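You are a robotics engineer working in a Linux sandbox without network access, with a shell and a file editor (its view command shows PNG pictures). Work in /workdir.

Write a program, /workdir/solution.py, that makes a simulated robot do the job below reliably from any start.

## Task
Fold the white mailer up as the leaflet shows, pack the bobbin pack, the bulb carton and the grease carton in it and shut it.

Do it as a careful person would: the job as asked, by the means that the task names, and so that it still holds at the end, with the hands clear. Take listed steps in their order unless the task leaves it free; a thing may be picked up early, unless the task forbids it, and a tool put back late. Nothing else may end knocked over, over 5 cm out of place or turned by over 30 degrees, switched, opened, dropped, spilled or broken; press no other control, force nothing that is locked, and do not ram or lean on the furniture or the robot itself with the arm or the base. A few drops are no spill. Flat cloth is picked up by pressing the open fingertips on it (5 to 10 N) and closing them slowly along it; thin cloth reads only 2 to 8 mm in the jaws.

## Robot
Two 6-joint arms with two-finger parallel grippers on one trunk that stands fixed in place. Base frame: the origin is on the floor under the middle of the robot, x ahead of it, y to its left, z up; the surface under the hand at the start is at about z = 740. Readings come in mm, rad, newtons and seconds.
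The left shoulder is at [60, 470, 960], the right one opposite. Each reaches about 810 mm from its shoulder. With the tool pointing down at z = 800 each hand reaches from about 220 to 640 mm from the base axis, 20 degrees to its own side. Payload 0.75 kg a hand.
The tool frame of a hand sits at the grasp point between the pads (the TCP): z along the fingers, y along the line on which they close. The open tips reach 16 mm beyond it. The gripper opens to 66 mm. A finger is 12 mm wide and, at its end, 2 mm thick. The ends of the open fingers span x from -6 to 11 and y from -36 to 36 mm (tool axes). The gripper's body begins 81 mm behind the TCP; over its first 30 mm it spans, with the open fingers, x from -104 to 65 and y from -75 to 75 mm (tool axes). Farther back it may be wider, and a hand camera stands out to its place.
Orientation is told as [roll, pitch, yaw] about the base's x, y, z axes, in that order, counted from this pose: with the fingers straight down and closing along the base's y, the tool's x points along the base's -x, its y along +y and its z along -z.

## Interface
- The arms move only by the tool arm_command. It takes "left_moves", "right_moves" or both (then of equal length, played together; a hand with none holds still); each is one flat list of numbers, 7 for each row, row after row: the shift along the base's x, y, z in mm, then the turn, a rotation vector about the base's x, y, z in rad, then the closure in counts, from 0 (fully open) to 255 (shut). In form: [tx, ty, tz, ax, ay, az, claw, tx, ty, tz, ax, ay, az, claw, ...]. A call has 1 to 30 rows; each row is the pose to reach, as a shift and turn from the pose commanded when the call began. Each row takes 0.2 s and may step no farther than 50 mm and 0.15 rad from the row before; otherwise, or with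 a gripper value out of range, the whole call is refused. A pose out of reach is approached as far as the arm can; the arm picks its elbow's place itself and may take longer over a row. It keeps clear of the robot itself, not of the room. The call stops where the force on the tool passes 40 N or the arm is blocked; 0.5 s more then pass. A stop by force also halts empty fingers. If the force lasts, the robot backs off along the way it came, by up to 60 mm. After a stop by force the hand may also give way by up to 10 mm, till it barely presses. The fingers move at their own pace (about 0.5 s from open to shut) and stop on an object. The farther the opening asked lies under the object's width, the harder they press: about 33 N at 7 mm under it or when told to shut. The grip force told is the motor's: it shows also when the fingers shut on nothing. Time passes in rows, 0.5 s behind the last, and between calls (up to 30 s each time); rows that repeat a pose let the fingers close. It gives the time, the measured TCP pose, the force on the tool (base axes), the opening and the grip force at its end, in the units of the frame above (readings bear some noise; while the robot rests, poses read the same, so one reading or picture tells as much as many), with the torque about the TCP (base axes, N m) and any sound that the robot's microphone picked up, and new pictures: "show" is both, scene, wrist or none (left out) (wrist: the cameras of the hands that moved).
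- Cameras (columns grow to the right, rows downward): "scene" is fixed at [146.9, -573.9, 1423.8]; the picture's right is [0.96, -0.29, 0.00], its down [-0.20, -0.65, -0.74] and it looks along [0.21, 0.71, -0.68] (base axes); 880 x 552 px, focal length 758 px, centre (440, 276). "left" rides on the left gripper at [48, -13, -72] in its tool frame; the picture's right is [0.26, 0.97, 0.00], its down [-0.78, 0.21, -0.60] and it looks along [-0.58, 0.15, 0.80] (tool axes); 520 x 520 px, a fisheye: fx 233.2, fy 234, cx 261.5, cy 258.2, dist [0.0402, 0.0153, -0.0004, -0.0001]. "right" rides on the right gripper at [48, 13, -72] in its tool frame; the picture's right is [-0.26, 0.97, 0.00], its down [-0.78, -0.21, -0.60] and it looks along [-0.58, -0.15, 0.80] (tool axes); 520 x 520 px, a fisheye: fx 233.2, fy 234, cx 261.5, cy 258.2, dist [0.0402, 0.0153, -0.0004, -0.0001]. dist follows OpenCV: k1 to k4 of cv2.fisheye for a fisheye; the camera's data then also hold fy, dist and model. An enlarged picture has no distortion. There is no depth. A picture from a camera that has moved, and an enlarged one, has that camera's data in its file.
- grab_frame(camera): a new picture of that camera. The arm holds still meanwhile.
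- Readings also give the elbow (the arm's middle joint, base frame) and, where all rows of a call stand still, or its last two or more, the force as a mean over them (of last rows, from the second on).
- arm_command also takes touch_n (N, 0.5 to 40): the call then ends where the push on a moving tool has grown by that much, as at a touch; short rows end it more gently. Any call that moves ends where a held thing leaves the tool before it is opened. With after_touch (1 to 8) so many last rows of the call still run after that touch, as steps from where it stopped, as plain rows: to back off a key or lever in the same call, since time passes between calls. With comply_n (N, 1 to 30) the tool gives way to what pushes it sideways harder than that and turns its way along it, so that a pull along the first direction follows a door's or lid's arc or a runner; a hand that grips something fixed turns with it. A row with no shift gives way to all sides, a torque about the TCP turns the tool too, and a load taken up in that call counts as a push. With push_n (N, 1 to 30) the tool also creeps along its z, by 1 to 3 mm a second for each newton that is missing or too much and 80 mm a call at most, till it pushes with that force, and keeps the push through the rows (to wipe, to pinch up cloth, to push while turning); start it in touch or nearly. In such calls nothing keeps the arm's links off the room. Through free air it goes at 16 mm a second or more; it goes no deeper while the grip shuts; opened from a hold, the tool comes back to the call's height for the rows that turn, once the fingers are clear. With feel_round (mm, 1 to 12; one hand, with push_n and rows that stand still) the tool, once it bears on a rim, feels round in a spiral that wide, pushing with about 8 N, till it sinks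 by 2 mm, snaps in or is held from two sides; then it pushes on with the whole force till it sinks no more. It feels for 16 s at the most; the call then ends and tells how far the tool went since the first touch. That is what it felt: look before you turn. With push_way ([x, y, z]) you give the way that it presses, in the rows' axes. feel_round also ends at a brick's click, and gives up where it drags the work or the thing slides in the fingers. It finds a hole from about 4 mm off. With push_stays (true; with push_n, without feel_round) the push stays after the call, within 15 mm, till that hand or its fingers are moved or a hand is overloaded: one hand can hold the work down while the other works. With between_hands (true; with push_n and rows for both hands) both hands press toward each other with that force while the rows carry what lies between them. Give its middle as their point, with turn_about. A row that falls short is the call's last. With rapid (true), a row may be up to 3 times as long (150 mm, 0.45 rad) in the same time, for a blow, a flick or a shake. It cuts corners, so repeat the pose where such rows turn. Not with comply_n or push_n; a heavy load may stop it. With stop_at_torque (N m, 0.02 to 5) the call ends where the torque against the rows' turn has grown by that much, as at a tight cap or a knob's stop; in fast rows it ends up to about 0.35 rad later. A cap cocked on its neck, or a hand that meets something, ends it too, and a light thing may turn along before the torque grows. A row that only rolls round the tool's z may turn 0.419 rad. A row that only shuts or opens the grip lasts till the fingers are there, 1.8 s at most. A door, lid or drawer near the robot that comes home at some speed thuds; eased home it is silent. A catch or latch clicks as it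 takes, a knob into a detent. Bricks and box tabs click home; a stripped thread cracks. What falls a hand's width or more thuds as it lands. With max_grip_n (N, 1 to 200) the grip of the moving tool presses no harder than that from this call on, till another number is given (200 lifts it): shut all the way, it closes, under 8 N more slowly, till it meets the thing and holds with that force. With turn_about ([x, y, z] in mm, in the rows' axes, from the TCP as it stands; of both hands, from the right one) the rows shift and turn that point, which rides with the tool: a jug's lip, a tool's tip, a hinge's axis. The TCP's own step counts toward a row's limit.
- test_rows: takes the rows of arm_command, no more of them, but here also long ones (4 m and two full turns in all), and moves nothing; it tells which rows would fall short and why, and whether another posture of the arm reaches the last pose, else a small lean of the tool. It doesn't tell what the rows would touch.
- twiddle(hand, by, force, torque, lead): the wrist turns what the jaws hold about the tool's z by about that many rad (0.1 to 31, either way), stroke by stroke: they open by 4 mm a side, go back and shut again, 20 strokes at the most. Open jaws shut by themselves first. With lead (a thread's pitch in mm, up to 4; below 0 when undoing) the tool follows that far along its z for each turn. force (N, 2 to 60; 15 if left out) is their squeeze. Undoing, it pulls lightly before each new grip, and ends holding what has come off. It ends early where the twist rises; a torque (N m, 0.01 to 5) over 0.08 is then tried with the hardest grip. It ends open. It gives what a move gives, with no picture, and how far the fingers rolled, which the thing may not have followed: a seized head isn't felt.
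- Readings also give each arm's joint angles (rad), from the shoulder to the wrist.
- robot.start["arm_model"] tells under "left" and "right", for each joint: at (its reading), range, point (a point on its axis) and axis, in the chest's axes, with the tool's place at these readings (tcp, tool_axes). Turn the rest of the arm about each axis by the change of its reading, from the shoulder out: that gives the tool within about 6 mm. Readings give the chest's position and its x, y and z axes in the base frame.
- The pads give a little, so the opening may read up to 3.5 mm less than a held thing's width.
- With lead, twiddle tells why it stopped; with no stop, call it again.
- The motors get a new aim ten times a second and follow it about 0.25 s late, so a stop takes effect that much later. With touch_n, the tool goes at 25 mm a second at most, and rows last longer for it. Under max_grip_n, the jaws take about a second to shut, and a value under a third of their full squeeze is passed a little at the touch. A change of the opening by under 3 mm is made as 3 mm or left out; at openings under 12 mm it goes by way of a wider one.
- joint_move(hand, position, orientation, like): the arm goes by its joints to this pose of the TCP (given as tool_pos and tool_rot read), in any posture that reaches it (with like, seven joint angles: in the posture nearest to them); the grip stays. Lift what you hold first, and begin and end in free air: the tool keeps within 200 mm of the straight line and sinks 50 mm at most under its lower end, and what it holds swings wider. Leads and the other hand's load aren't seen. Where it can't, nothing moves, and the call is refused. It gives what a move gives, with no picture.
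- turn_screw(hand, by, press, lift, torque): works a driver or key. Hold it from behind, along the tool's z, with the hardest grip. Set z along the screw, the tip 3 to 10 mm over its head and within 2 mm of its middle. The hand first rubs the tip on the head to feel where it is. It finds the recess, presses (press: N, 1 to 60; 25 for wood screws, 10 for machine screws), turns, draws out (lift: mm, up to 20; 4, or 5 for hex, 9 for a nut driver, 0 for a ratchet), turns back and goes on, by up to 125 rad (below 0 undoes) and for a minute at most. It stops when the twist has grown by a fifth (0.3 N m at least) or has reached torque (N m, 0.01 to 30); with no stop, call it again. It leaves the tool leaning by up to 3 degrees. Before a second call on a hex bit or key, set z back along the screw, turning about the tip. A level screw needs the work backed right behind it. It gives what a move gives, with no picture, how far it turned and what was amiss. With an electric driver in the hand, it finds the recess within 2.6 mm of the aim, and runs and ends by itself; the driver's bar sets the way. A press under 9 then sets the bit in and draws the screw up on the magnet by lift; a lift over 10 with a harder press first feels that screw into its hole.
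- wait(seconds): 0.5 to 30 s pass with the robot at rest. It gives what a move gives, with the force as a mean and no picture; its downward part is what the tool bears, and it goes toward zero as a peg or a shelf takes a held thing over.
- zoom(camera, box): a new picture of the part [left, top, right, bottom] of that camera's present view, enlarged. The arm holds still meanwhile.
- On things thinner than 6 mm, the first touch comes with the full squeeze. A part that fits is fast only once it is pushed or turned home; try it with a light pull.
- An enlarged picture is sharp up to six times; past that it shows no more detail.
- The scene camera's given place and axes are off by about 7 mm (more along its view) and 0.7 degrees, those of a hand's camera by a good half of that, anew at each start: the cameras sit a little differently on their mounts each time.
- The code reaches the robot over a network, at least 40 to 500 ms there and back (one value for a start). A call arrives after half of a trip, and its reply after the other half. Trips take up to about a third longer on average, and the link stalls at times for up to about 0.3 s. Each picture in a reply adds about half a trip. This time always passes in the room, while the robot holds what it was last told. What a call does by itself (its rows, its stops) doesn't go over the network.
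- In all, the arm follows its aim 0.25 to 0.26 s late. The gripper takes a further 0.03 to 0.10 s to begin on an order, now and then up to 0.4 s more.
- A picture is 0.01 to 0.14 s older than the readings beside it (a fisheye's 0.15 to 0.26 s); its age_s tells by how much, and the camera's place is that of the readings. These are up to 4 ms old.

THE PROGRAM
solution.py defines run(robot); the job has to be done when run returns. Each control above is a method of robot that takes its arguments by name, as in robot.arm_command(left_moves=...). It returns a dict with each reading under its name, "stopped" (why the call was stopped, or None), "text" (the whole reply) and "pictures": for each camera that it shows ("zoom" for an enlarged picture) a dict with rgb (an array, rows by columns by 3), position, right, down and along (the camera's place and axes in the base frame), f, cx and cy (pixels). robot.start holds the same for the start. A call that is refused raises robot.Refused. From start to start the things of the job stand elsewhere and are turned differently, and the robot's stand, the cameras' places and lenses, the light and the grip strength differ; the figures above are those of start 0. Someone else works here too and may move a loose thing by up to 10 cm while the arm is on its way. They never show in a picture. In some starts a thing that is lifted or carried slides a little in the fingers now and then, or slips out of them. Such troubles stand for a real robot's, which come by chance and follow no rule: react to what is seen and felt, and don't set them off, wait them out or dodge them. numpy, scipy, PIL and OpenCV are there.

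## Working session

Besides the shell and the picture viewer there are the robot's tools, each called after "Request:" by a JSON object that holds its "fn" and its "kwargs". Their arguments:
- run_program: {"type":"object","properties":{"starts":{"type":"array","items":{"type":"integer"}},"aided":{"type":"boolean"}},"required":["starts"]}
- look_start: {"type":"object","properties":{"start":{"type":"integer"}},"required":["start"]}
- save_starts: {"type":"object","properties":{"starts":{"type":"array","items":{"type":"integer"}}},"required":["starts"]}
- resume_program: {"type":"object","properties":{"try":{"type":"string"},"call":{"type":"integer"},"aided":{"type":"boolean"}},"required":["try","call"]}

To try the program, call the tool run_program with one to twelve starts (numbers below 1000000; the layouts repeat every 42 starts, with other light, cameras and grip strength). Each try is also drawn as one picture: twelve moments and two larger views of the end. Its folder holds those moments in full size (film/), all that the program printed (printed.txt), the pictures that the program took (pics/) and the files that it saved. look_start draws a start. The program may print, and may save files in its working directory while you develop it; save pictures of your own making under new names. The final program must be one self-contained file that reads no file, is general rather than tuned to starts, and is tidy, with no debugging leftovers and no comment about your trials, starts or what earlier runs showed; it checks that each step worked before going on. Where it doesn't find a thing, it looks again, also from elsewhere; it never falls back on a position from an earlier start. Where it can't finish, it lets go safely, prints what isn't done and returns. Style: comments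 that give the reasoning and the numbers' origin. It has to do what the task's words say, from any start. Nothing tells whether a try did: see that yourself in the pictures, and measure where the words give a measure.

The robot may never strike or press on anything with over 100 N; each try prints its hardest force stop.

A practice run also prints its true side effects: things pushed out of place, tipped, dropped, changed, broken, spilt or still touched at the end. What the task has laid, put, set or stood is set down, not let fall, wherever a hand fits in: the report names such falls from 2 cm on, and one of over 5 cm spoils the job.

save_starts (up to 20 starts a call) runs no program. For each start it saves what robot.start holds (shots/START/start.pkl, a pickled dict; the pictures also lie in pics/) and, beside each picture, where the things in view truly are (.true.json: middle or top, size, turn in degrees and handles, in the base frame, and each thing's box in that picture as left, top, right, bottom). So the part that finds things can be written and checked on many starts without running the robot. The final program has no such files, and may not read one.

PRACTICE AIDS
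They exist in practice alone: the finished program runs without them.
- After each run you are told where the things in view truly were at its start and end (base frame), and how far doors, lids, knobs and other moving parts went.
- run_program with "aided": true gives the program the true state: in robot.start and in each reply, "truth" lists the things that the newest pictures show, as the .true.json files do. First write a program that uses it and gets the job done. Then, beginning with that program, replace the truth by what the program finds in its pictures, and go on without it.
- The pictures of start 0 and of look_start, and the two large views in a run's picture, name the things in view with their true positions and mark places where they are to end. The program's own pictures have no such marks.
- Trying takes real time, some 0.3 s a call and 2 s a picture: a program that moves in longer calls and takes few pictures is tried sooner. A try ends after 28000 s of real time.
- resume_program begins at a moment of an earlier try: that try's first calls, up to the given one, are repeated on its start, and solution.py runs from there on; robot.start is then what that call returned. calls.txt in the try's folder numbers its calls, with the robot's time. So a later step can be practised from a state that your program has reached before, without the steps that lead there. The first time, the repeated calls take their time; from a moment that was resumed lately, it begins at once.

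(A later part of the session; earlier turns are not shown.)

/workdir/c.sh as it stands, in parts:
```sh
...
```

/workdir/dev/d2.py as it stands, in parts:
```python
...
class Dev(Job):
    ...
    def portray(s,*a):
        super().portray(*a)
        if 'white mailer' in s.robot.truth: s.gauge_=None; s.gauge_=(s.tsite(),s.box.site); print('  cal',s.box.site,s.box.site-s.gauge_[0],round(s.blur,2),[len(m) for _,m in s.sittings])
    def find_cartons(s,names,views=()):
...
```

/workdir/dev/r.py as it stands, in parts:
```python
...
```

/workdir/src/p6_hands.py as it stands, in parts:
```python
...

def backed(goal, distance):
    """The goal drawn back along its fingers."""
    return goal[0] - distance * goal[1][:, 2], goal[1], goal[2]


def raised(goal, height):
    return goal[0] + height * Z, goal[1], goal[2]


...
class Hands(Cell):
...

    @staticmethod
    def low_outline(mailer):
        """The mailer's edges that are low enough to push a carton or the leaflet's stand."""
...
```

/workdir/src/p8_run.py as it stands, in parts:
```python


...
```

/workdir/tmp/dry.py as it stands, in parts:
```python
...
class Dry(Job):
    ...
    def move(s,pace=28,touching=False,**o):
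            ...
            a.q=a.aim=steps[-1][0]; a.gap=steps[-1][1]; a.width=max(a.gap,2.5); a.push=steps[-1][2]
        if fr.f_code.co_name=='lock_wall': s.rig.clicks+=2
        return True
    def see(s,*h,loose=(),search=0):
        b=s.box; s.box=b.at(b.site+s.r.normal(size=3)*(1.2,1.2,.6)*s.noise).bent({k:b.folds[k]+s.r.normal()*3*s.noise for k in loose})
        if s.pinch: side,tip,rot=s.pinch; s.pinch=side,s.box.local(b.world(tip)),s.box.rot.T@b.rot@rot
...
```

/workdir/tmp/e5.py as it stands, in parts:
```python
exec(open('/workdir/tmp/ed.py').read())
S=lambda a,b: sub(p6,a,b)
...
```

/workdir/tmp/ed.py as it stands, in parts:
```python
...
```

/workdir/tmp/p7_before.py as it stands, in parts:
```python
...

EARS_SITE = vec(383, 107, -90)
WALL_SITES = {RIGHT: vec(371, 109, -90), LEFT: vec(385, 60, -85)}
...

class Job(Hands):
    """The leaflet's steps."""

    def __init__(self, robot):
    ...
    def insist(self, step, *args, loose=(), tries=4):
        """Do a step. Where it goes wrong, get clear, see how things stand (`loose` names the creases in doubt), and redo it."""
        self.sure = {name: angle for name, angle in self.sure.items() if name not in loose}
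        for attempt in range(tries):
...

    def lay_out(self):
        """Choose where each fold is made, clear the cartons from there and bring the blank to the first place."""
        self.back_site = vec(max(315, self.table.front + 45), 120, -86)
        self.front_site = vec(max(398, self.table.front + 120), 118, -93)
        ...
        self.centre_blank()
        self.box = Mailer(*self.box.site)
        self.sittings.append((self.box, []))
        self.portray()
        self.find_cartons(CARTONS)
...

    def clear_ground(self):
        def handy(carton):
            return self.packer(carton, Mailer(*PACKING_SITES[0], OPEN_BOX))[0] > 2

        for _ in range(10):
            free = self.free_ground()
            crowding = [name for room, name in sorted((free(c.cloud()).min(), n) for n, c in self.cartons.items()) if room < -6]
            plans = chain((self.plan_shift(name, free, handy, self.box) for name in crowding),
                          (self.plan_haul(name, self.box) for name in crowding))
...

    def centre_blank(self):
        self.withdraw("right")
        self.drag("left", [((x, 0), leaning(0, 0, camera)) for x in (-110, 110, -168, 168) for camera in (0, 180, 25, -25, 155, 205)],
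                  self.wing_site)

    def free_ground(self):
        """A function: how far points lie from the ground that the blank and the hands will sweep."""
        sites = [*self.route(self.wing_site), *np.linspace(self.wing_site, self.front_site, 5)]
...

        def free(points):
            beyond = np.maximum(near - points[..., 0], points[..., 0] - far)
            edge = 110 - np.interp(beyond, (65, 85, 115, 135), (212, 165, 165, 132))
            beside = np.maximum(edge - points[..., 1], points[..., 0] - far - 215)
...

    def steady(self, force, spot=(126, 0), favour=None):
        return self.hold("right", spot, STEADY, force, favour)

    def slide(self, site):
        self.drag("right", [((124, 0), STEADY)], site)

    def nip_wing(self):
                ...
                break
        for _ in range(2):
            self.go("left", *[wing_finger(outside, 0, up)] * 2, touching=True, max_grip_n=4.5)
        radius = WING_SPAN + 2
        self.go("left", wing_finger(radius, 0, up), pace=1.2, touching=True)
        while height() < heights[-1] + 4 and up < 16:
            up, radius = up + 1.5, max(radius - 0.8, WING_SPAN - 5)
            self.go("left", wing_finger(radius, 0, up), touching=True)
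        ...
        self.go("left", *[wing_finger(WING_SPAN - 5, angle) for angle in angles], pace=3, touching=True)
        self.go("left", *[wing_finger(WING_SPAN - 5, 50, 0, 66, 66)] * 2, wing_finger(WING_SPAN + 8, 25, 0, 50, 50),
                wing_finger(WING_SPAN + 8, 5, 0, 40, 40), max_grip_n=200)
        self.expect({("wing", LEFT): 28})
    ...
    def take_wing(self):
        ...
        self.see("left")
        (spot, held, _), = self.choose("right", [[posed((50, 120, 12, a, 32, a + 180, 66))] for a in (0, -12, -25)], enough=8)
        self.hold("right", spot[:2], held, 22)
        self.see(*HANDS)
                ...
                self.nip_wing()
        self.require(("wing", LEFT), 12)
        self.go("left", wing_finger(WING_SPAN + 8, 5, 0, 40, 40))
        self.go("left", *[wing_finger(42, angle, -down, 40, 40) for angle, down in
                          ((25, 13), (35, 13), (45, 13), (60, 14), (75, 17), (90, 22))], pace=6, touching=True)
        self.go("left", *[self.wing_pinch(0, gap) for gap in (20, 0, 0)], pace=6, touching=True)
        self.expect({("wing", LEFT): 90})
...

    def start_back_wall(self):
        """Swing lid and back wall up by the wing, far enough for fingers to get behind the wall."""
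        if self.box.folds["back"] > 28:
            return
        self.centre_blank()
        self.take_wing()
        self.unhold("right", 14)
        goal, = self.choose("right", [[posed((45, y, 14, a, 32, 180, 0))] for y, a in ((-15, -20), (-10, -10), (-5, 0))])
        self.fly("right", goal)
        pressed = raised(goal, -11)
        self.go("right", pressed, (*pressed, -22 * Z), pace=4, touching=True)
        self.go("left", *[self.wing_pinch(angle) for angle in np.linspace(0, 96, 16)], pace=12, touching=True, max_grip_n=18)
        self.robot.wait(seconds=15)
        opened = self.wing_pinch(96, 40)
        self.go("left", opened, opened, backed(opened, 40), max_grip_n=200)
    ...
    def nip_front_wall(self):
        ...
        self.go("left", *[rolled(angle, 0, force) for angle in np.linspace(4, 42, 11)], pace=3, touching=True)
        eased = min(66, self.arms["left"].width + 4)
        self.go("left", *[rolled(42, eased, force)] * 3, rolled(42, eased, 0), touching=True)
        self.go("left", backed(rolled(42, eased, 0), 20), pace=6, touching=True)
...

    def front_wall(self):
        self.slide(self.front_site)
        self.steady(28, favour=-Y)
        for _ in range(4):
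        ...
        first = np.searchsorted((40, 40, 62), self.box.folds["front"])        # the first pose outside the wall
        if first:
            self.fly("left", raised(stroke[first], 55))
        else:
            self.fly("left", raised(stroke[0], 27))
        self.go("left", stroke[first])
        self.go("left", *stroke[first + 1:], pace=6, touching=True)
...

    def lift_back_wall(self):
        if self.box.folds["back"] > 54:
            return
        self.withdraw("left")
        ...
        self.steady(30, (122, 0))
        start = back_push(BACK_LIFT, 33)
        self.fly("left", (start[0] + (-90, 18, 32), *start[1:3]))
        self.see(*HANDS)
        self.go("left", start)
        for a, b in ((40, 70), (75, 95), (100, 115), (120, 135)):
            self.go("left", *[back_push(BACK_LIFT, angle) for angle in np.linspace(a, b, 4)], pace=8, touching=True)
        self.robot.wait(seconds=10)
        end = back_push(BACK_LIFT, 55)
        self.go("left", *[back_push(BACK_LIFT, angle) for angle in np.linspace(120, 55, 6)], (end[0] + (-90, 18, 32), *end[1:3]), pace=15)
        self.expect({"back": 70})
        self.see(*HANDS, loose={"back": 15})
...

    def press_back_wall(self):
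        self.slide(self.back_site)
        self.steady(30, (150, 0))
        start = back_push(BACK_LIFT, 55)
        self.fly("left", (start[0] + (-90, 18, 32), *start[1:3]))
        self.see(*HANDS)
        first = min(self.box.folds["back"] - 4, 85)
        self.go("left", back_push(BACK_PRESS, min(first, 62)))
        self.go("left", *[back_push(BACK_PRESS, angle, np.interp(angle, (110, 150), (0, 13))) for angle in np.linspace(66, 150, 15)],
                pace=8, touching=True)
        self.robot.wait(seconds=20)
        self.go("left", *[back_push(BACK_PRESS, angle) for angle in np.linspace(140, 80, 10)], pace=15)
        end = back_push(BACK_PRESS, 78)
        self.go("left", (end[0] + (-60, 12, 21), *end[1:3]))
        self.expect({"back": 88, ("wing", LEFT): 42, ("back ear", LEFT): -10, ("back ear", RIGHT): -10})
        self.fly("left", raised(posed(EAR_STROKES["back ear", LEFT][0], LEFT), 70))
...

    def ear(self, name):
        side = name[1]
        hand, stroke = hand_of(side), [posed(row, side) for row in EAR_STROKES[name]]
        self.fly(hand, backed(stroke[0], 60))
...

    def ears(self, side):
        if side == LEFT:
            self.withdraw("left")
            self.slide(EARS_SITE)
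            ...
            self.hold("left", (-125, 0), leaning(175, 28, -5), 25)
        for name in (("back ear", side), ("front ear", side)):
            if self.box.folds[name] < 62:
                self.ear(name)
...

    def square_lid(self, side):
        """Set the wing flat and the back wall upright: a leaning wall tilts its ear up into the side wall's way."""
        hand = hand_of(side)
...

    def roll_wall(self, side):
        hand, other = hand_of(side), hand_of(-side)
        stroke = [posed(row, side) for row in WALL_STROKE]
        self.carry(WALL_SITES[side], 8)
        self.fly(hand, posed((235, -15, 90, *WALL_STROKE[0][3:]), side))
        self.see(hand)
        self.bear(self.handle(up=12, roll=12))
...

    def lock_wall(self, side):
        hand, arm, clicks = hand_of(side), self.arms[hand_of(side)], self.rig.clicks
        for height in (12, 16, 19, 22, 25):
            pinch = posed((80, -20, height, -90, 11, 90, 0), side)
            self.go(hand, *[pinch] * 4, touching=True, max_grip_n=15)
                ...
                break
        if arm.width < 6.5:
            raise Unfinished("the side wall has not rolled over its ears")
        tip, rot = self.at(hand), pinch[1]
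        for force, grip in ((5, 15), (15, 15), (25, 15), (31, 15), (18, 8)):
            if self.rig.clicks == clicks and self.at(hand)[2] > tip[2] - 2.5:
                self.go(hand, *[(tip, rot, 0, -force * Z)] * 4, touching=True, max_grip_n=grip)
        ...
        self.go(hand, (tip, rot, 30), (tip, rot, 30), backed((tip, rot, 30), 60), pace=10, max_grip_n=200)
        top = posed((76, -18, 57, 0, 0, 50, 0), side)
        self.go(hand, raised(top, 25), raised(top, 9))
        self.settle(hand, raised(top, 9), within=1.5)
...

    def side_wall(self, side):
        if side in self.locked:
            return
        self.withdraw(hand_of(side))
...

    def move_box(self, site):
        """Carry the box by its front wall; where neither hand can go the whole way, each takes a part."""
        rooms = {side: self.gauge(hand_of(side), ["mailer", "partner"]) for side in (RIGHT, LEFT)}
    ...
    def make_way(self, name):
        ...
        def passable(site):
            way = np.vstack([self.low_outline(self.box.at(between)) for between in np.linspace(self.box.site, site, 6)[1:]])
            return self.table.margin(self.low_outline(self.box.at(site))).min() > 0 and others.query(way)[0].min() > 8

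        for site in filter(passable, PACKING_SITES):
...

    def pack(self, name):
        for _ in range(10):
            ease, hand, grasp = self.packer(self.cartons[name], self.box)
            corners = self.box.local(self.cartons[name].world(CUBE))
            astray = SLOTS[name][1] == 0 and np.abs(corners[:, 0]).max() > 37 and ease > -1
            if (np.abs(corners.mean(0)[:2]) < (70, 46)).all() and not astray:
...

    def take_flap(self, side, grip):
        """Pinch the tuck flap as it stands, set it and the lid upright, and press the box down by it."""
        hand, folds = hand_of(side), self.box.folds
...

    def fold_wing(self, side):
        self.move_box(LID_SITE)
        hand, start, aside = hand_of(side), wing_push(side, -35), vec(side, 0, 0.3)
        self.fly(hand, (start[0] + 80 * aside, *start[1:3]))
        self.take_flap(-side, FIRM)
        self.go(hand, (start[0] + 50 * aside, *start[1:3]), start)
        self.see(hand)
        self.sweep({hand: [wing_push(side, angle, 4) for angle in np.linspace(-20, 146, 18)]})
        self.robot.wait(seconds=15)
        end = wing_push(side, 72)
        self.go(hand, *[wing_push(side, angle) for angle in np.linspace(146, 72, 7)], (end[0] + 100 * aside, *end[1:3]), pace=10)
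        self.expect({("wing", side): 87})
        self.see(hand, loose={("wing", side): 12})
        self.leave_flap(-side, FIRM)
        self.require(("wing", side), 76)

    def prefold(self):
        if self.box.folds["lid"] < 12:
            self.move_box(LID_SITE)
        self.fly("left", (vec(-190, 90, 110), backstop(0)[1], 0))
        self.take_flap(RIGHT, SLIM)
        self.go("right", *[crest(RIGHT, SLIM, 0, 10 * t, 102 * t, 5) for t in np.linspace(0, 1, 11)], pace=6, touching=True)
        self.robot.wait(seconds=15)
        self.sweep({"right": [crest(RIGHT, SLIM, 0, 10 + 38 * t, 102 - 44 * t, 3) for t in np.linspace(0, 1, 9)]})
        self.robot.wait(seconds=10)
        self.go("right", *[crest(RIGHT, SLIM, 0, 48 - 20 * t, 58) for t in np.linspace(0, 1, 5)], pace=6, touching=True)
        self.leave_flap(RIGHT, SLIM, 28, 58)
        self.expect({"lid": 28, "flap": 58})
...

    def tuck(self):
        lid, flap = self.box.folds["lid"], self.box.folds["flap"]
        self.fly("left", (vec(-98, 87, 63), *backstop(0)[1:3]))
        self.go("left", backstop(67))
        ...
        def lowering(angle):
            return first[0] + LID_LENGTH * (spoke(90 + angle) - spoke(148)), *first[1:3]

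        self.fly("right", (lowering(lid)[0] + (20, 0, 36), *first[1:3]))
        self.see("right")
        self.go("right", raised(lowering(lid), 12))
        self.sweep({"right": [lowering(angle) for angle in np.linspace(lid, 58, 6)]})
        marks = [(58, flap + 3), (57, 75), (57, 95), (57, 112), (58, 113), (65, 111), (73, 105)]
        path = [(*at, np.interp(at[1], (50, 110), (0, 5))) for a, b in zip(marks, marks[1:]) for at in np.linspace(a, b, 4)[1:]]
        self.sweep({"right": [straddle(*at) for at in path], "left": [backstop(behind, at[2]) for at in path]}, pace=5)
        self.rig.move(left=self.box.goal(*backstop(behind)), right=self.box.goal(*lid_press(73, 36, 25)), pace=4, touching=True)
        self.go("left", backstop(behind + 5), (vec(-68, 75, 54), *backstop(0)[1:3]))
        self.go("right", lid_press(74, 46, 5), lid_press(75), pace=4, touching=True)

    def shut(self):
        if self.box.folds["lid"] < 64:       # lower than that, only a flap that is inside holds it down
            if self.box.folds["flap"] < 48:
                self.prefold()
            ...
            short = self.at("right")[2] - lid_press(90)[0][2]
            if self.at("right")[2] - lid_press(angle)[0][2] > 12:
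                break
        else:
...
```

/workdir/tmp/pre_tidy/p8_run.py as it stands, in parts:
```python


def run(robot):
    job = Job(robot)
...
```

```bash
cd /workdir && cat > tmp/e6.py <<'EOF'
exec(open('/workdir/tmp/ed.py').read())
S=lambda a,b: sub(p7,a,b)
between(p7,'EARS_SITE = vec','class Job(Hands):','''# Each step needs the hands at set angles to the card, and these six-joint arms have those only over a small patch.
# So the mailer is brought to a site (x, y, yaw) for each step, worked out from the arm model: there the step's
# strokes keep clear of the joints' ends, of a straight wrist and of the robot's own plate.
EARS_SITE = vec(383, 107, -90)
WALL_SITES = {RIGHT: vec(371, 109, -90), LEFT: vec(385, 60, -85)}
PACKING_SITES = [vec(362, 58, -56), vec(345, 75, -45), vec(385, 45, -70), vec(360, 20, -90), vec(380, 120, -90)]
ASIDE_SITES = [vec(385, 200, -90), vec(345, 10, -90), vec(345, 280, -90)]       # out of a carton's way
LID_SITE = vec(380, 15, -86)
HANDOVER_SITE = vec(375, 105, -90)       # both hands reach the front wall

# A crease keeps about 0.6 of the angle that it was bent to, and more the longer it was held there. So every fold is
# overbent as far as the neighbouring panels allow, and held for some seconds.
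# A stroke is a list of rows for posed(). The fingertips follow the panel's arc round its crease, as the blank's
# outline gives it; the leans keep the hand's body off the table and off the panels that already stand.
FRONT_STROKE = [(35, -101, 10, -90, 9, 0, 30), (35, -87, 8, -90, 9, 0, 30), (35, -76, 21, -90, 9, 0, 30),
                (35, -64, 32, -90, 9, 0, 30), (35, -52, 39, -101, 10, 0, 30), (35, -40, 44, -110, 12, 0, 30),
                (35, -27, 44, -116, 13, 0, 30), (35, -17, 40, -121, 15, 0, 30), (35, -9, 34, -125, 17, 0, 30),
                (35, -3, 24, -125, 17, 0, 30)]
EAR_STROKES = {
    ("back ear", LEFT): [(114, 86, 10, 0, 40, -24, 0), (116, 73, 10, 0, 40, -24, 0), (117, 49, 14, -15, 40, -39, 0),
                         (103, 29, 18, -15, 40, -39, 0), (83, 21, 20, -15, 50, -63, 0), (68, 23, 20, -15, 50, -63, 0),
                         (54, 31, 19, -25, 50, -73, 0)],
    ("front ear", LEFT): [(114, -82, 11, -20, 40, -129, 0), (114, -68, 11, -20, 40, -129, 0),
                          (112, -43, 13, -20, 40, -129, 0), (101, -28, 15, -20, 40, -129, 0),
                          (85, -21, 17, -15, 40, -124, 0), (70, -22, 17, -15, 40, -124, 0),
                          (55, -30, 17, -15, 40, -124, 0)],
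    ("back ear", RIGHT): [(119, 84, 11, 13, 38, -20, 0), (121, 67, 12, 13, 38, -20, 0), (120, 46, 14, 6, 38, -16, 0),
                          (106, 26, 19, -1, 40, -12, 0), (86, 19, 21, -7, 44, -16, 0), (66, 22, 21, -11, 50, -24, 0),
                          (52, 30, 19, -14, 54, -30, 0)],
    ("front ear", RIGHT): [(106, -62, 13, -60, 8, 30, 46), (106, -46, 13, -60, 8, 30, 30),
                           (100, -30, 16, -45, 8, 45, 30), (85, -19, 18, -30, 9, 60, 30),
                           (68, -18, 19, -15, 10, 75, 30), (54, -23, 19, 0, 12, 88, 30), (39, -31, 19, 20, 16, 92, 30)],
}
# Under the side panels' free end, up and over the ears, and down inside, ending with a finger on either face.
WALL_STROKE = [(208, -15, 32, 6, 46, 0, 0), (175, -15, 38, 6, 46, 0, 0), (152, -15, 52, 7, 42, 10, 0),
               (135, -18, 64, 6, 33, 35, 0), (135, -29, 62, 0, 22, 70, 58), (110, -20, 62, -11, 15, 90, 58),
               (94, -20, 53, -23, 15, 90, 58), (66, -20, 48, -40, 15, 90, 45), (67, -20, 39, -51, 14, 90, 42),
               (69, -20, 25, -70, 12, 90, 35), (72, -20, 12, -90, 11, 90, 30)]
# Rows for back_push(): the wall's angle, x and radius of the fingertips, and slant, rise and roll of the hand.
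# The first stroke reaches in under the low lid from the side; the second stays behind the wall till it lies far over.
BACK_LIFT = [(36, -69, 70, 52, 37, 242), (55, -69, 67, 55, 30, 246), (75, -69, 60, 54, 24, 249),
             (90, -69, 54, 49, 23, 250), (130, -69, 38, 38, 33, 251)]
BACK_PRESS = [(45, -65, 45, 52, 42, 238), (62, -65, 50, 47, 33, 240), (75, -50, 54, 38, 25, 255),
              (85, 0, 55, 30, 20, 260), (95, 25, 54, 30, 24, 255), (110, 25, 53, 24, 40, 250),
              (125, 20, 52, 20, 50, 250), (160, 5, 46, 18, 72, 265)]
STEADY = leaning(5, 31, 185)     # the right hand on the right side panel, leaning away from the left hand's work

# x of each carton's place and the hand's tilt there. The box is 122 mm wide inside and the cartons add up to 102 mm,
# which leaves a finger's room between them if the widest goes into the middle first.
SLOTS = {"bobbin pack": (2, 0), "bulb carton": (42, -10), "grease carton": (-42, 11)}
OPEN_BOX = {name: 90 for name in HINGES if name not in ("lid", "flap", ("wing", LEFT), ("wing", RIGHT))}
LOCKED = {"outer": 90, "top": 87, "inner": 93, "front ear": 90, "back ear": 90}      # a side whose tabs are home
# From PANELS: a wing's span, and the lid's crease and length with the back wall upright.
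WING_SPAN, LID_HINGE, LID_LENGTH = 43.4, vec(0, 54, 54.5), 104.5
WING_RISE = 38                   # fingers that come down at this angle take a wing with the hand clear of the table
# Pinches on the flap (x, distance from its crease, lean): one over the far half and near the crease, to hold the lid
# against a push on the far wing; one at the near end and flat, which leaves room to bend the flap toward the lid.
FIRM, SLIM = (-22, 22, 45), (46, 32, 68)


def wing_finger(radius, angle, up=0, spread=66, gap=0):
    """The outer of two fingers `spread` apart on a circle round the flat lid's left wing crease."""
    rot = leaning(180, 9, -90)
    return vec(-72.3 - radius * cos(angle), 165, radius * sin(angle) + up) - across(rot, -X) * spread / 2, rot, gap


def wing_pinch(back, gap=0):
    """The pinch on the upright left wing, with lid and back wall swung up so far."""
    rise = np.interp(back, (0, 45, 80, 100), (90, 125, 135, 138))        # the wing may turn in the pinch
    tip = vec(-72.3, 54, CARD / 2) + 114 * spoke(back) + 16.5 * spoke(back + 90)
    return tip, pointing(-spoke(rise), spoke(rise + 90)), gap


def back_push(table, angle, force=0):
    """Shut fingertips behind the back wall; the hand slants so that lid, wings and table stay clear of it."""
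    angles, *columns = zip(*table)
    x, radius, slant, rise, roll = (np.interp(angle, angles, column) for column in columns)
    tip = vec(x, 54, CARD / 2) + radius * spoke(angle) + 4 * spoke(angle - 90)
    return tip, pointing(sin(slant) * X - cos(slant) * spoke(rise), X) @ about(Z, roll), 0, force * spoke(angle + 100)


def wing_hold(side, wing, back, gap=0):
    """The pinch on a wing of the raised lid, with wing and back wall folded so far."""
    out, tipped = vec(side * cos(wing), -sin(wing), 0), about(X, back - 90)
    tip = vec(side * 72.3, 0, 112) + 16 * out
    return 54 * Y + tipped @ tip, tipped @ pointing(-out * cos(WING_RISE) - Z * sin(WING_RISE), Z), gap


def slot_goal(box, carton, up):
    """The held carton so far above its place in the box; at the side walls the hand tilts away from them."""
    x, tilt = SLOTS[carton.name]
    height = CARD + carton.size[2] - BITE + abs(sin(tilt)) * carton.size[0] / 2 + 1      # its low edge 1 mm up
    return box.goal(vec(x + 0.008 * tilt * up, 4, height + up), about(Y, tilt) @ leaning(-90, PACKING_LEAN, 90), 0)


def crest(side, grip, gap=0, lid=0, flap=0, push=0):
    """The pinch on the tuck flap, from one side, with lid and flap folded so far."""
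    x, radius, lean = grip
    crease, folded = LID_HINGE + LID_LENGTH * spoke(90 + lid), about(X, lid + flap)
    rot = folded @ pointing(-vec(side * sin(lean), 0, cos(lean)), Z)
    return crease + folded @ (side * x, 0, radius), rot, gap, -push * Z


def wing_push(side, angle, force=0):
    """One finger behind an upright lid's wing; the gap narrows so that the other finger misses the lid."""
    azimuth = np.interp(angle, (0, 120), (28, 0))
    rot = pointing(-vec(side * cos(azimuth) * cos(25), sin(azimuth) * cos(25), sin(25)), Z)
    along, normal = vec(side * cos(angle), -sin(angle), 0), vec(side * sin(angle), cos(angle), 0)
    tip = vec(side * 72.3, 54, 107) + np.interp(angle, (0, 70), (30, 33)) * along + 1.5 * normal
    gap = min(46, 55.5 - tip[1] + np.interp(angle, (100, 135), (12, 0))) if angle > 60 else 46
    push = -force * np.interp(angle, (-10, 10, 110, 140), (0, 1, 1, 0)) * normal
    return tip + gap / 2 * across(rot, Y), rot, gap, push


def straddle(lid, flap, force=0):
    """One finger on the lid and one on the flap, astride their crease."""
    crease = LID_HINGE - 12 * X + LID_LENGTH * spoke(90 + lid)
    on_lid = crease - 18 * spoke(90 + lid) + 1.5 * spoke(lid)
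    on_flap = crease + 27 * spoke(90 + lid + flap) + 1.5 * spoke(lid + flap)
    rot = pointing(np.cross(unit(on_lid - on_flap), X) - np.tan(np.radians(10)) * X, X)
    return (on_lid + on_flap) / 2, rot, np.linalg.norm(on_lid - on_flap), force * spoke(lid + flap + 180)


def backstop(y, force=0):
    """Shut fingertips behind the back wall, so that a push on the flap does not slide the box."""
    return vec(-12, y, 42), leaning(146, 61, 235), 0, -force * Y


def lid_press(lid, gap=46, lean=-12, force=0):
    """The back finger on the lid, 20 mm from the flap's crease."""
    rot = pointing(-vec(0.18, -np.tan(np.radians(lean)), 1), X)
    tip = LID_HINGE - 10 * X + (LID_LENGTH - 20) * spoke(90 + lid) + 1.5 * spoke(lid)
    return tip - gap / 2 * across(rot, Y), rot, gap, -force * Z


''')
S('''    """The leaflet's steps."""
''','''    """The leaflet's steps. Each starts from what the model shows, so each can be done again."""
''')
S('''        """Do a step. Where it goes wrong, get clear, see how things stand (`loose` names the creases in doubt), and redo it."""
''','''        """Do a step; if it goes wrong, get clear, look and redo it. `loose` names the creases that it bends."""
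''')
S('''    def lay_out(self):
        """Choose where each fold is made, clear the cartons from there and bring the blank to the first place."""
''','''    # ------------------------------------------------------------ making room

    def lay_out(self):
        """Choose where the walls are raised, clear the cartons from there and bring the blank to the first place."""
        # Each site is as near as the arms allow, but with the panel that is pressed down well on the table.
''')
S('''        self.box = Mailer(*self.box.site)
        self.sittings.append((self.box, []))
''','''        self.box = Mailer(*self.box.site)
        self.sittings.append((self.box, []))         # calibrate once more, where the fine work is done
''')
S('''    def clear_ground(self):
        def handy(carton):
''','''    def clear_ground(self):
        """Move the cartons that lie in the way of the folding, the worst first."""
        def handy(carton):
''')
S('''            crowding = [name for room, name in sorted((free(c.cloud()).min(), n) for n, c in self.cartons.items()) if room < -6]
''','''            rooms = sorted((free(carton.cloud()).min(), name) for name, carton in self.cartons.items())
            crowding = [name for room, name in rooms if room < -6]
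''')
S('''    def centre_blank(self):
        self.withdraw("right")
        self.drag("left", [((x, 0), leaning(0, 0, camera)) for x in (-110, 110, -168, 168) for camera in (0, 180, 25, -25, 155, 205)],
                  self.wing_site)
''','''    def centre_blank(self):
        """Slide the flat blank to the first site, by the middle of one of its four side panels."""
        self.withdraw("right")
        holds = [((x, 0), leaning(0, 0, camera)) for x in (-110, 110, -168, 168)
                 for camera in (0, 180, 25, -25, 155, 205)]
        self.drag("left", holds, self.wing_site)
''')
S('''        def free(points):
            beyond =''','''        def free(points):
            # The hands reach round the front wall and its ears; the strip that they need narrows toward both ends.
            beyond =''')
S('''    def steady(self, force, spot=(126, 0), favour=None):
''','''    # ------------------------------------------------------------ back wall, front wall and ears

    def steady(self, force, spot=(126, 0), favour=None):
        """Pin the blank with the right hand; the table's friction then takes 0.4 of that force from a stroke."""
''')
S('''    def slide(self, site):
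''','''    def slide(self, site):
        """Slide the blank by the panel that the right hand pins."""
''')
S('''        for _ in range(2):
            self.go("left", *[wing_finger(outside, 0, up)] * 2, touching=True, max_grip_n=4.5)
''','''        for _ in range(2):                    # a weak grip keeps the finger on the edge without buckling the wing
            self.go("left", *[wing_finger(outside, 0, up)] * 2, touching=True, max_grip_n=4.5)
''')
S('''        while height() < heights[-1] + 4 and up < 16:
''','''        while height() < heights[-1] + 4 and up < 16:        # take up the arm's slack in small steps
''')
S('''        self.go("left", *[wing_finger(WING_SPAN - 5, 50, 0, 66, 66)] * 2, wing_finger(WING_SPAN + 8, 25, 0, 50, 50),
''','''        self.go("left", *[wing_finger(WING_SPAN - 5, 50, 0, 66, 66)] * 2, wing_finger(WING_SPAN + 8, 25, 0, 50, 50),
''')
S('''        (spot, held, _), = self.choose("right", [[posed((50, 120, 12, a, 32, a + 180, 66))] for a in (0, -12, -25)], enough=8)
''','''        pins = [[posed((50, 120, 12, azimuth, 32, azimuth + 180, 66))] for azimuth in (0, -12, -25)]
        (spot, held, _), = self.choose("right", pins, enough=8)
''')
S('''        self.require(("wing", LEFT), 12)
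''','''        self.require(("wing", LEFT), 12)      # its edge is then 9 mm up, which a fingertip gets under
''')
S('''[self.wing_pinch(0, gap) for gap in (20, 0, 0)]''','''[wing_pinch(0, gap) for gap in (20, 0, 0)]''')
between(p7,'''    @staticmethod
    def wing_pinch''','    def start_back_wall','')
S('''        """Swing lid and back wall up by the wing, far enough for fingers to get behind the wall."""
''','''        """Swing lid and back wall up by the wing, far enough for fingers to get behind the wall.

        The flat wall has no free edge to take, and the lid's wing is the only one that is fixed to it.
        """
''')
S('''        goal, = self.choose("right", [[posed((45, y, 14, a, 32, 180, 0))] for y, a in ((-15, -20), (-10, -10), (-5, 0))])
''','''        pins = [[posed((45, y, 14, azimuth, 32, 180, 0))] for y, azimuth in ((-15, -20), (-10, -10), (-5, 0))]
        goal, = self.choose("right", pins)
''')
S('''        self.go("left", *[self.wing_pinch(angle) for angle in np.linspace(0, 96, 16)], pace=12, touching=True, max_grip_n=18)
''','''        self.go("left", *map(wing_pinch, np.linspace(0, 96, 16)), pace=12, touching=True, max_grip_n=18)
''')
S('''self.wing_pinch(96, 40)''','''wing_pinch(96, 40)''')
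S('''        eased = min(66, self.arms["left"].width + 4)
''','''        # Back out under the weak grip: opened with full force, the inner fingertip can wedge in the card.
        eased = min(66, self.arms["left"].width + 4)
''')
S('''    def front_wall(self):
''','''    def front_wall(self):
        """Raise the front wall's edge off the table, get a finger under it and sweep the wall over."""
''')
S('''        if first:
            self.fly("left", raised(stroke[first], 55))
        else:
            self.fly("left", raised(stroke[0], 27))
''','''        self.fly("left", raised(stroke[first], 55 if first else 27))
''')
S('''    def lift_back_wall(self):
''','''    def lift_back_wall(self):
        """Push the half-raised back wall over from behind, till the hand has room to press it properly."""
''')
S('''        start = back_push(BACK_LIFT, 33)
        self.fly("left", (start[0] + (-90, 18, 32), *start[1:3]))
''','''        start = back_push(BACK_LIFT, 33)
        self.fly("left", moved(start, (-90, 18, 32)))
''')
S('''        for a, b in ((40, 70), (75, 95), (100, 115), (120, 135)):
            self.go("left", *[back_push(BACK_LIFT, angle) for angle in np.linspace(a, b, 4)], pace=8, touching=True)
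''','''        for a, b in ((40, 70), (75, 95), (100, 115), (120, 135)):        # the pauses let the arm catch up
            self.go("left", *[back_push(BACK_LIFT, angle) for angle in np.linspace(a, b, 4)], pace=8, touching=True)
''')
S('''        end = back_push(BACK_LIFT, 55)
        self.go("left", *[back_push(BACK_LIFT, angle) for angle in np.linspace(120, 55, 6)], (end[0] + (-90, 18, 32), *end[1:3]), pace=15)
''','''        back = [back_push(BACK_LIFT, angle) for angle in np.linspace(120, 55, 6)]
        self.go("left", *back, moved(back[-1], (-90, 18, 32)), pace=15)
''')
S('''    def press_back_wall(self):
''','''    def press_back_wall(self):
        """Overbend the back wall by 60 degrees, so that it springs back to upright."""
''')
S('''        start = back_push(BACK_LIFT, 55)
        self.fly("left", (start[0] + (-90, 18, 32), *start[1:3]))
        self.see(*HANDS)
        first = min(self.box.folds["back"] - 4, 85)
        self.go("left", back_push(BACK_PRESS, min(first, 62)))
        self.go("left", *[back_push(BACK_PRESS, angle, np.interp(angle, (110, 150), (0, 13))) for angle in np.linspace(66, 150, 15)],
                pace=8, touching=True)
''','''        self.fly("left", moved(back_push(BACK_LIFT, 55), (-90, 18, 32)))
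        self.see(*HANDS)
        self.go("left", back_push(BACK_PRESS, min(self.box.folds["back"] - 4, 62)))
        over = [back_push(BACK_PRESS, angle, np.interp(angle, (110, 150), (0, 13))) for angle in range(66, 151, 6)]
        self.go("left", *over, pace=8, touching=True)
''')
S('''        end = back_push(BACK_PRESS, 78)
        self.go("left", (end[0] + (-60, 12, 21), *end[1:3]))
''','''        self.go("left", moved(back_push(BACK_PRESS, 78), (-60, 12, 21)))
''')
S('''    def ear(self, name):
''','''    def ear(self, name):
        """Sweep an ear round its upright crease, into the box."""
''')
S('''    def ears(self, side):
''','''    def ears(self, side):
        """Fold both ears of one side, while the other hand pins the opposite side panel."""
''')
S('''    def square_lid(self, side):
''','''    # ------------------------------------------------------------ side walls

    def square_lid(self, side):
''')
S('''    def roll_wall(self, side):
''','''    def roll_wall(self, side):
        """Raise the outer wall and roll its top and inner wall over the ears, in one stroke.

        The pinching hand first tips the box, which lifts the panels' free end for the fingers to get under.
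        """
''')
S('''    def lock_wall(self, side):
''','''    def lock_wall(self, side):
        """Squeeze the rolled wall together and push it down, till the inner wall's tabs click into their slots."""
''')
S('''        for height in (12, 16, 19, 22, 25):
''','''        for height in (12, 16, 19, 22, 25):      # higher, if a fingertip has caught the bottom or a tab
''')
S('''        if arm.width < 6.5:
''','''        if arm.width < 6.5:                      # outer wall, ear and inner wall read 8 to 9 mm
''')
S('''        for force, grip in ((5, 15), (15, 15), (25, 15), (31, 15), (18, 8)):
''','''        for force, grip in ((5, 15), (15, 15), (25, 15), (31, 15), (18, 8)):     # box tabs need up to 30 N
''')
S('''        top = posed((76, -18, 57, 0, 0, 50, 0), side)
''','''        top = posed((76, -18, 57, 0, 0, 50, 0), side)        # a press right over the inner wall seats the tabs
''')
S('''    def side_wall(self, side):
''','''    def side_wall(self, side):
        """Make one side wall with that side's hand, while the other holds the box by its front wall."""
''')
S('''        for name in (("back ear", side), ("front ear", side)):
            if self.box.folds[name] < 75 and''','''        for name in (("back ear", side), ("front ear", side)):       # an ear that has crept out would jam the wall
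            if self.box.folds[name] < 75 and''')
S('''    def move_box(self, site):
''','''    # ------------------------------------------------------------ packing

    def move_box(self, site):
''')
S('''            way = np.vstack([self.low_outline(self.box.at(between)) for between in np.linspace(self.box.site, site, 6)[1:]])
            return self.table.margin(self.low_outline(self.box.at(site))).min() > 0 and others.query(way)[0].min() > 8
''','''            way = [self.low_outline(self.box.at(between)) for between in np.linspace(self.box.site, site, 6)[1:]]
            return self.table.margin(way[-1]).min() > 0 and others.query(np.vstack(way))[0].min() > 8
''')
S('''    def pack(self, name):
''','''    def pack(self, name):
        """Put a carton in the box, till a picture shows it there."""
''')
S('''            astray = SLOTS[name][1] == 0 and''','''            # The middle carton must leave room for the others on both sides.
            astray = SLOTS[name][1] == 0 and''')
S('''    def take_flap(self, side, grip):
''','''    # ------------------------------------------------------------ the lid

    def take_flap(self, side, grip):
''')
S('''    def fold_wing(self, side):
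        self.move_box(LID_SITE)
''','''    def fold_wing(self, side):
        """Fold a wing nearly flat onto the lid, which the other hand holds by the flap; it springs back to square."""
        self.move_box(LID_SITE)
''')
S('''        self.fly(hand, (start[0] + 80 * aside, *start[1:3]))
''','''        self.fly(hand, moved(start, 80 * aside))
''')
S('''        self.go(hand, (start[0] + 50 * aside, *start[1:3]), start)
''','''        self.go(hand, moved(start, 50 * aside), start)
''')
S('''        end = wing_push(side, 72)
        self.go(hand, *[wing_push(side, angle) for angle in np.linspace(146, 72, 7)], (end[0] + 100 * aside, *end[1:3]), pace=10)
''','''        back = [wing_push(side, angle) for angle in np.linspace(146, 72, 7)]
        self.go(hand, *back, moved(back[-1], 100 * aside), pace=10)
''')
S('''        self.require(("wing", side), 76)
''','''        self.require(("wing", side), 76)         # from there on its slanting edge leads it in past the side wall
''')
S('''    def prefold(self):
''','''    def prefold(self):
        """Crease the flap, then lower the lid by it till the wings have entered the box."""
''')
S('''        self.go("right", *[crest(RIGHT, SLIM, 0, 10 * t, 102 * t, 5) for t in np.linspace(0, 1, 11)], pace=6, touching=True)
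''','''        bend = [crest(RIGHT, SLIM, 0, 10 * t, 102 * t, 5) for t in np.linspace(0, 1, 11)]
        self.go("right", *bend, pace=6, touching=True)
''')
S('''        self.go("right", *[crest(RIGHT, SLIM, 0, 48 - 20 * t, 58) for t in np.linspace(0, 1, 5)], pace=6, touching=True)
''','''        self.go("right", *[crest(RIGHT, SLIM, 0, lid, 58) for lid in range(48, 27, -5)], pace=6, touching=True)
''')
S('''    def tuck(self):
''','''    def tuck(self):
        """Lower the lid with one finger while the other curls the flap in behind the front wall."""
''')
S('''            return first[0] + LID_LENGTH * (spoke(90 + angle) - spoke(148)), *first[1:3]
''','''            return moved(first, LID_LENGTH * (spoke(90 + angle) - spoke(90 + 58)))
''')
S('''        self.fly("right", (lowering(lid)[0] + (20, 0, 36), *first[1:3]))
''','''        self.fly("right", moved(lowering(lid), (20, 0, 36)))
''')
S('''        marks = [(58, flap + 3)''','''        # Angles of lid and flap: with the lid at 57 degrees the flap's edge just swings over the front wall.
        marks = [(58, flap + 3)''')
S('''        path = [(*at, np.interp(at[1], (50, 110), (0, 5))) for a, b in zip(marks, marks[1:]) for at in np.linspace(a, b, 4)[1:]]
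        self.sweep({"right": [straddle(*at) for at in path], "left": [backstop(behind, at[2]) for at in path]}, pace=5)
        self.rig.move(left=self.box.goal(*backstop(behind)), right=self.box.goal(*lid_press(73, 36, 25)), pace=4, touching=True)
''','''        path = [(*at, np.interp(at[1], (50, 110), (0, 5))) for a, b in zip(marks, marks[1:])
                for at in np.linspace(a, b, 4)[1:]]
        self.sweep({"right": [straddle(*at) for at in path], "left": [backstop(behind, at[2]) for at in path]}, pace=5)
        self.rig.move(left=self.box.goal(*backstop(behind)), right=self.box.goal(*lid_press(73, 36, 25)),
                      pace=4, touching=True)
''')
S('''    def shut(self):
''','''    def shut(self):
        """Tuck the flap in and press the lid home. Both the finger's height and a picture must show it level."""
''')
S('''            if self.at("right")[2] - lid_press(angle)[0][2] > 12:
''','''            if self.at("right")[2] - lid_press(angle)[0][2] > 12:        # something is in the way: don't crush it
''')
S('''            self.robot.wait(seconds=20)
        lid = 90''','''            self.robot.wait(seconds=20)      # the lid's crease sets
        lid = 90''')
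sub(p6,'''def backed(goal, distance):
    """The goal drawn back along its fingers."""
    return goal[0] - distance * goal[1][:, 2], goal[1], goal[2]


def raised(goal, height):
    return goal[0] + height * Z, goal[1], goal[2]
''','''def moved(goal, way):
    """The goal shifted, and without its push."""
    return goal[0] + way, goal[1], goal[2]


def backed(goal, distance):
    """The goal drawn back along its fingers."""
    return moved(goal, -distance * goal[1][:, 2])


def raised(goal, height):
    return moved(goal, height * Z)
''')
p8='/workdir/src/p8_run.py'
sub(p8,'''def run(robot):
''','''def run(robot):
    """Do the steps in their order; where one cannot be done, let go and tell what is left."""
''')
sub('/workdir/dev/d2.py',",round(s.blur,2),",",")
sub('/workdir/tmp/dry.py',"        if fr.f_code.co_name=='lock_wall': s.rig.clicks+=2\n","        if fr.f_code.co_name=='lock_wall':\n            s.rig.clicks+=2\n            for h in plans: s.arms[h].width=max(s.arms[h].width,8.5)\n")
EOF
python3 tmp/e6.py && awk 'length>120{print FILENAME": "FNR": "length}' src/p*.py; ./c.sh; cat > tmp/astdiff.py <<'EOF'
import ast,sys,difflib
def norm(fn):
    t=ast.parse(open(fn).read())
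    for n in ast.walk(t):
        if isinstance(n,(ast.FunctionDef,ast.ClassDef,ast.Module)) and n.body and isinstance(n.body[0],ast.Expr) and isinstance(getattr(n.body[0],'value',None),ast.Constant): n.body=n.body[1:] or [ast.Pass()]
    return ast.unparse(t).splitlines()
for l in difflib.unified_diff(norm(sys.argv[1]),norm(sys.argv[2]),n=0,lineterm=''):
    if l[0] in '+-': print(l[:150])
EOF
for k in p1_core p2_mailer p3_vision p4_room p5_cell; do python3 tmp/astdiff.py tmp/pre_tidy/$k.py src/$k.py; done | grep -v '^+++\|^---' | head -70
```

```text
14:51:57
+HAND_LENGTH = 216
+REACH, CRAMP = (585, 185)
-REACH, CRAMP = (585, 185)
-HAND_LENGTH = 216
-    def solve(self, tcp, rot, q):
-        for _ in range(40):
-            points, axes, at, now = self.chain(q)
-            miss = np.r_[(tcp - at) / 200, rotvec(rot @ now.T)]
-            if np.abs(miss).max() < 2e-05:
-                return q
-            jac = np.vstack([np.cross(axes, at - points).T / 200, axes.T])
-            step = np.linalg.solve(jac.T @ jac + 1e-06 * np.eye(6), jac.T @ miss)
-            q = q + step * min(1, 0.3 / np.abs(step).max())
-        return None
-
-        self.seen = self.robot.grab_frame(camera=name)
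-        return View(self.seen['pictures'][name], self.arms[name], self.arms.values())
+        picture = self.robot.grab_frame(camera=name)['pictures'][name]
+        return View(picture, self.arms[name], self.arms.values())
-Fit = namedtuple('Fit', 'mailer hits tries doubt matches')
+Fit = namedtuple('Fit', 'mailer hits tries matches')
-    mailer = guess.nudged(state)
-    doubt = np.sqrt(np.diag(np.linalg.inv(normal)))
-    return Fit(mailer, hits, tries, dict(zip(['x', 'y', 'yaw'] + HINGES, doubt)), matches)
+    return Fit(guess.nudged(state), hits, tries, matches)
-CELL = 4
-GROUND = np.stack(np.meshgrid(np.arange(120, 900, CELL), np.arange(-480, 620, CELL), TABLE, indexing='ij'), -1)[:, :, 0]
+GROUND = np.stack(np.meshgrid(np.arange(120, 900, 4), np.arange(-480, 620, 4), TABLE, indexing='ij'), -1)[:, :, 0]
-            counts = np.convolve(np.histogram(border @ about(Z, yaw)[:, 0], np.arange(0, 1200, 4))[0], np.ones(3), 'same')
+            counts = np.histogram(border @ about(Z, yaw)[:, 0], np.arange(0, 1200, 4))[0]
+            counts = np.convolve(counts, np.ones(3), 'same')
-Spot = namedtuple('Spot', 'view camera middle scale corner score shown')
+Spot = namedtuple('Spot', 'view camera middle scale corner score')
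-        return np.hypot(other.x - self.x, other.y - self.y) < 15 and abs(self.twist(other)) < 15 and all(other.size == self.size)
+        shift = np.hypot(other.x - self.x, other.y - self.y)
+        return shift < 15 and abs(self.twist(other)) < 15 and all(other.size == self.size)
-    return Spot(view, view.camera(), middle, scale, low, (score * shown).astype(np.float32), shown)
+    return Spot(view, view.camera(), middle, scale, low, (score * shown).astype(np.float32))
-        self.cartons, self.sittings = ({}, [])
+        self.cartons = {}
+        self.sittings = []
-        box, self.blur, settings = calibrate(self.arms, self.sittings)
-        if np.mean(good) < 0.6 or self.blur > 2.2:
+        box, blur, settings = calibrate(self.arms, self.sittings)
+        if np.mean(good) < 0.6 or blur > 2.2:
+        middle = Mailer(380, 190, -90)
-            fit = max((locate([view], Mailer(380, 190, -90), 180, 180, loose=FLAT, wobble=3) for view in views[:3]), key=merit)
+            fit = max((locate([view], middle, 180, 180, loose=FLAT, wobble=3) for view in views[:3]), key=merit)
```

```bash
cd /workdir && python3 tmp/astdiff.py tmp/p6_before.py src/p6_hands.py | cut -c1-130; timeout 400 python3 tmp/dry.py 5 11; echo 'def run(robot): stages(robot)' > dev/r.py && ./c.sh dev/d2.py dev/r.py; cat tmp/brief.py
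```

```text
--- 
+++ 
+def moved(goal, way):
+    return (goal[0] + way, goal[1], goal[2])
+
-    return (goal[0] - distance * goal[1][:, 2], goal[1], goal[2])
+    return moved(goal, -distance * goal[1][:, 2])
-    return (goal[0] + height * Z, goal[1], goal[2])
+    return moved(goal, height * Z)
-        for across in LOOKOUTS:
-            views = self.lookout(across, leans=(12,))
+        for y in LOOKOUTS:
+            views = self.lookout(y, leans=(12,))
-                room = self.gauge(hand)
-                ways = [here._replace(tip=here.tip + way, gap=gap) for way in (-60 * here.rot[:, 2], -30 * here.rot[:, 2], 40 * Z
+                room, back = (self.gauge(hand), -here.rot[:, 2])
+                ways = [here._replace(tip=here.tip + way, gap=gap) for way in (60 * back, 30 * back, 40 * Z)]
-            return min(12, self.ease_along(hand, (vec(*hold[0], 20), hold[1], 66), aim, room)) - 0.2 * slip(hold)
+            ease = self.ease_along(hand, (vec(*hold[0], 20), hold[1], 66), aim, room)
+            return min(12, ease) - 0.2 * slip(hold)
-            pulls = [0.4 * force * (b.tip - a.tip) / max(np.linalg.norm(b.tip - a.tip), 5) for a, b in zip(path, path[1:])]
+            ways = np.diff([step.tip for step in path], axis=0)
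+            pulls = [0.4 * force * way / max(np.linalg.norm(way), 5) for way in ways]
-        return self.ease(hand, [self.grasp_goal(carton, grasp, carton.size[0] + 14, up) for up in (0, 25, 70)], room)
+        goals = [self.grasp_goal(carton, grasp, carton.size[0] + 14, up) for up in (0, 25, 70)]
+        return self.ease(hand, goals, room)
-        self.rig.move(**{hand: [opened] * 3 + [approach._replace(gap=opened.gap) if arrived else opened]}, pace=12)
+        away = approach._replace(gap=opened.gap) if arrived else opened
+        self.rig.move(**{hand: [opened] * 3 + [away]}, pace=12)
-            wrist = places * (1, 1, 0) + (TABLE + 10 + HAND_LENGTH * cos(lean)) * Z + end * HAND_LENGTH * sin(lean) * lengthwise
+            wrist = places * (1, 1, 0) + (TABLE + 10) * Z + HAND_LENGTH * (cos(lean) * Z + end * sin(lean) * lengthwise)
-                    options += [(worth[k], hand, grasp, room, carton._replace(x=places[k, 0], y=places[k, 1], yaw=places[k, 2])) 
+                    for k in within[np.argsort(-worth[within])[:120:2]]:
+                        x, y, yaw = places[k]
+                        options.append((worth[k], hand, grasp, room, carton._replace(x=x, y=y, yaw=yaw)))
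5 270 39s  | 5:press_back_wall:l lim7 8:lock_wall:r room-8 9:lock_wall:l room-6 13:fold_wing:r lim6 16:tuck:l lim6
11 289 34s  | 5:press_back_wall:l lim8 7:ear:r lim10 8:roll_wall:r room-3 8:lock_wall:r span7 8:lock_wall:r room-12 9:lock_wall:l room-7 13:fold_wing:r lim8 16:tuck:l lim6
14:53:17
import sys,re,glob
# brief.py run [from to]: changes of folds by >=6 deg, SEE errors that are large, stops and prints
run=sys.argv[1]; a=int(sys.argv[2]) if len(sys.argv)>2 else 0; b=int(sys.argv[3]) if len(sys.argv)>3 else 9999
for d in sorted(glob.glob(f'/workdir/runs/{run}*')):
    print('##',d.split('/')[-1]); last={}; cur=''
    for L in open(d+'/log.txt'):
        L=L.rstrip(); w=L.split(); n=int(w[0])
        if not a<=n<=b: continue
        L=re.sub(r'\[ +','[',re.sub(r' +',' ',L))
        if w[1]=='==': print(cur); cur=f'{n} =={w[2]} {" ".join(w[-2:])}:'
        elif w[1]=='SEE':
            e=[float(x) for x in re.search(r'err \[(.*?)\]',L).group(1).split()]; rest=L.split(']')[1].strip()
            rest=' '.join(r for r in rest.split() if abs(float(re.search(r'(-?\d+)/',r).group(1))-float(r.split('/')[1]))>9)
            if max(map(abs,e))>3.5 or abs(e[2])>2 or rest: cur+=f' <{n} {w[2]} {",".join(f"{x:.0f}" for x in e)} {rest}>'
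        elif w[1] in('!','PRINT'): cur+=f' ({n} {" ".join(w[2:])[:70]})'
        elif w[1]=='FIND': pass
        else:
            m=re.search(r' t(\d+) (.*)$',L) or re.search(r' t(\d+)()$',L)
            if not m: continue
            F={k:int(v) for k,v in re.findall(r'([a-zA-Z]+)(-?\d+)',m.group(2))}; F['tilt']=int(m.group(1))
            if w[1] in sys.argv[4:] or w[1] in ('unhold','let_go','leave_flap','withdraw','put'):
                ch=[f'{k}{F.get(k,0)}' for k in {**last,**F} if abs(F.get(k,0)-last.get(k,0))>=4]
                if ch: cur+=f' {n}:'+','.join(ch); last.update({k:F.get(k,0) for k in {**last,**F} if abs(F.get(k,0)-last.get(k,0))>=4})
    print(cur)
```

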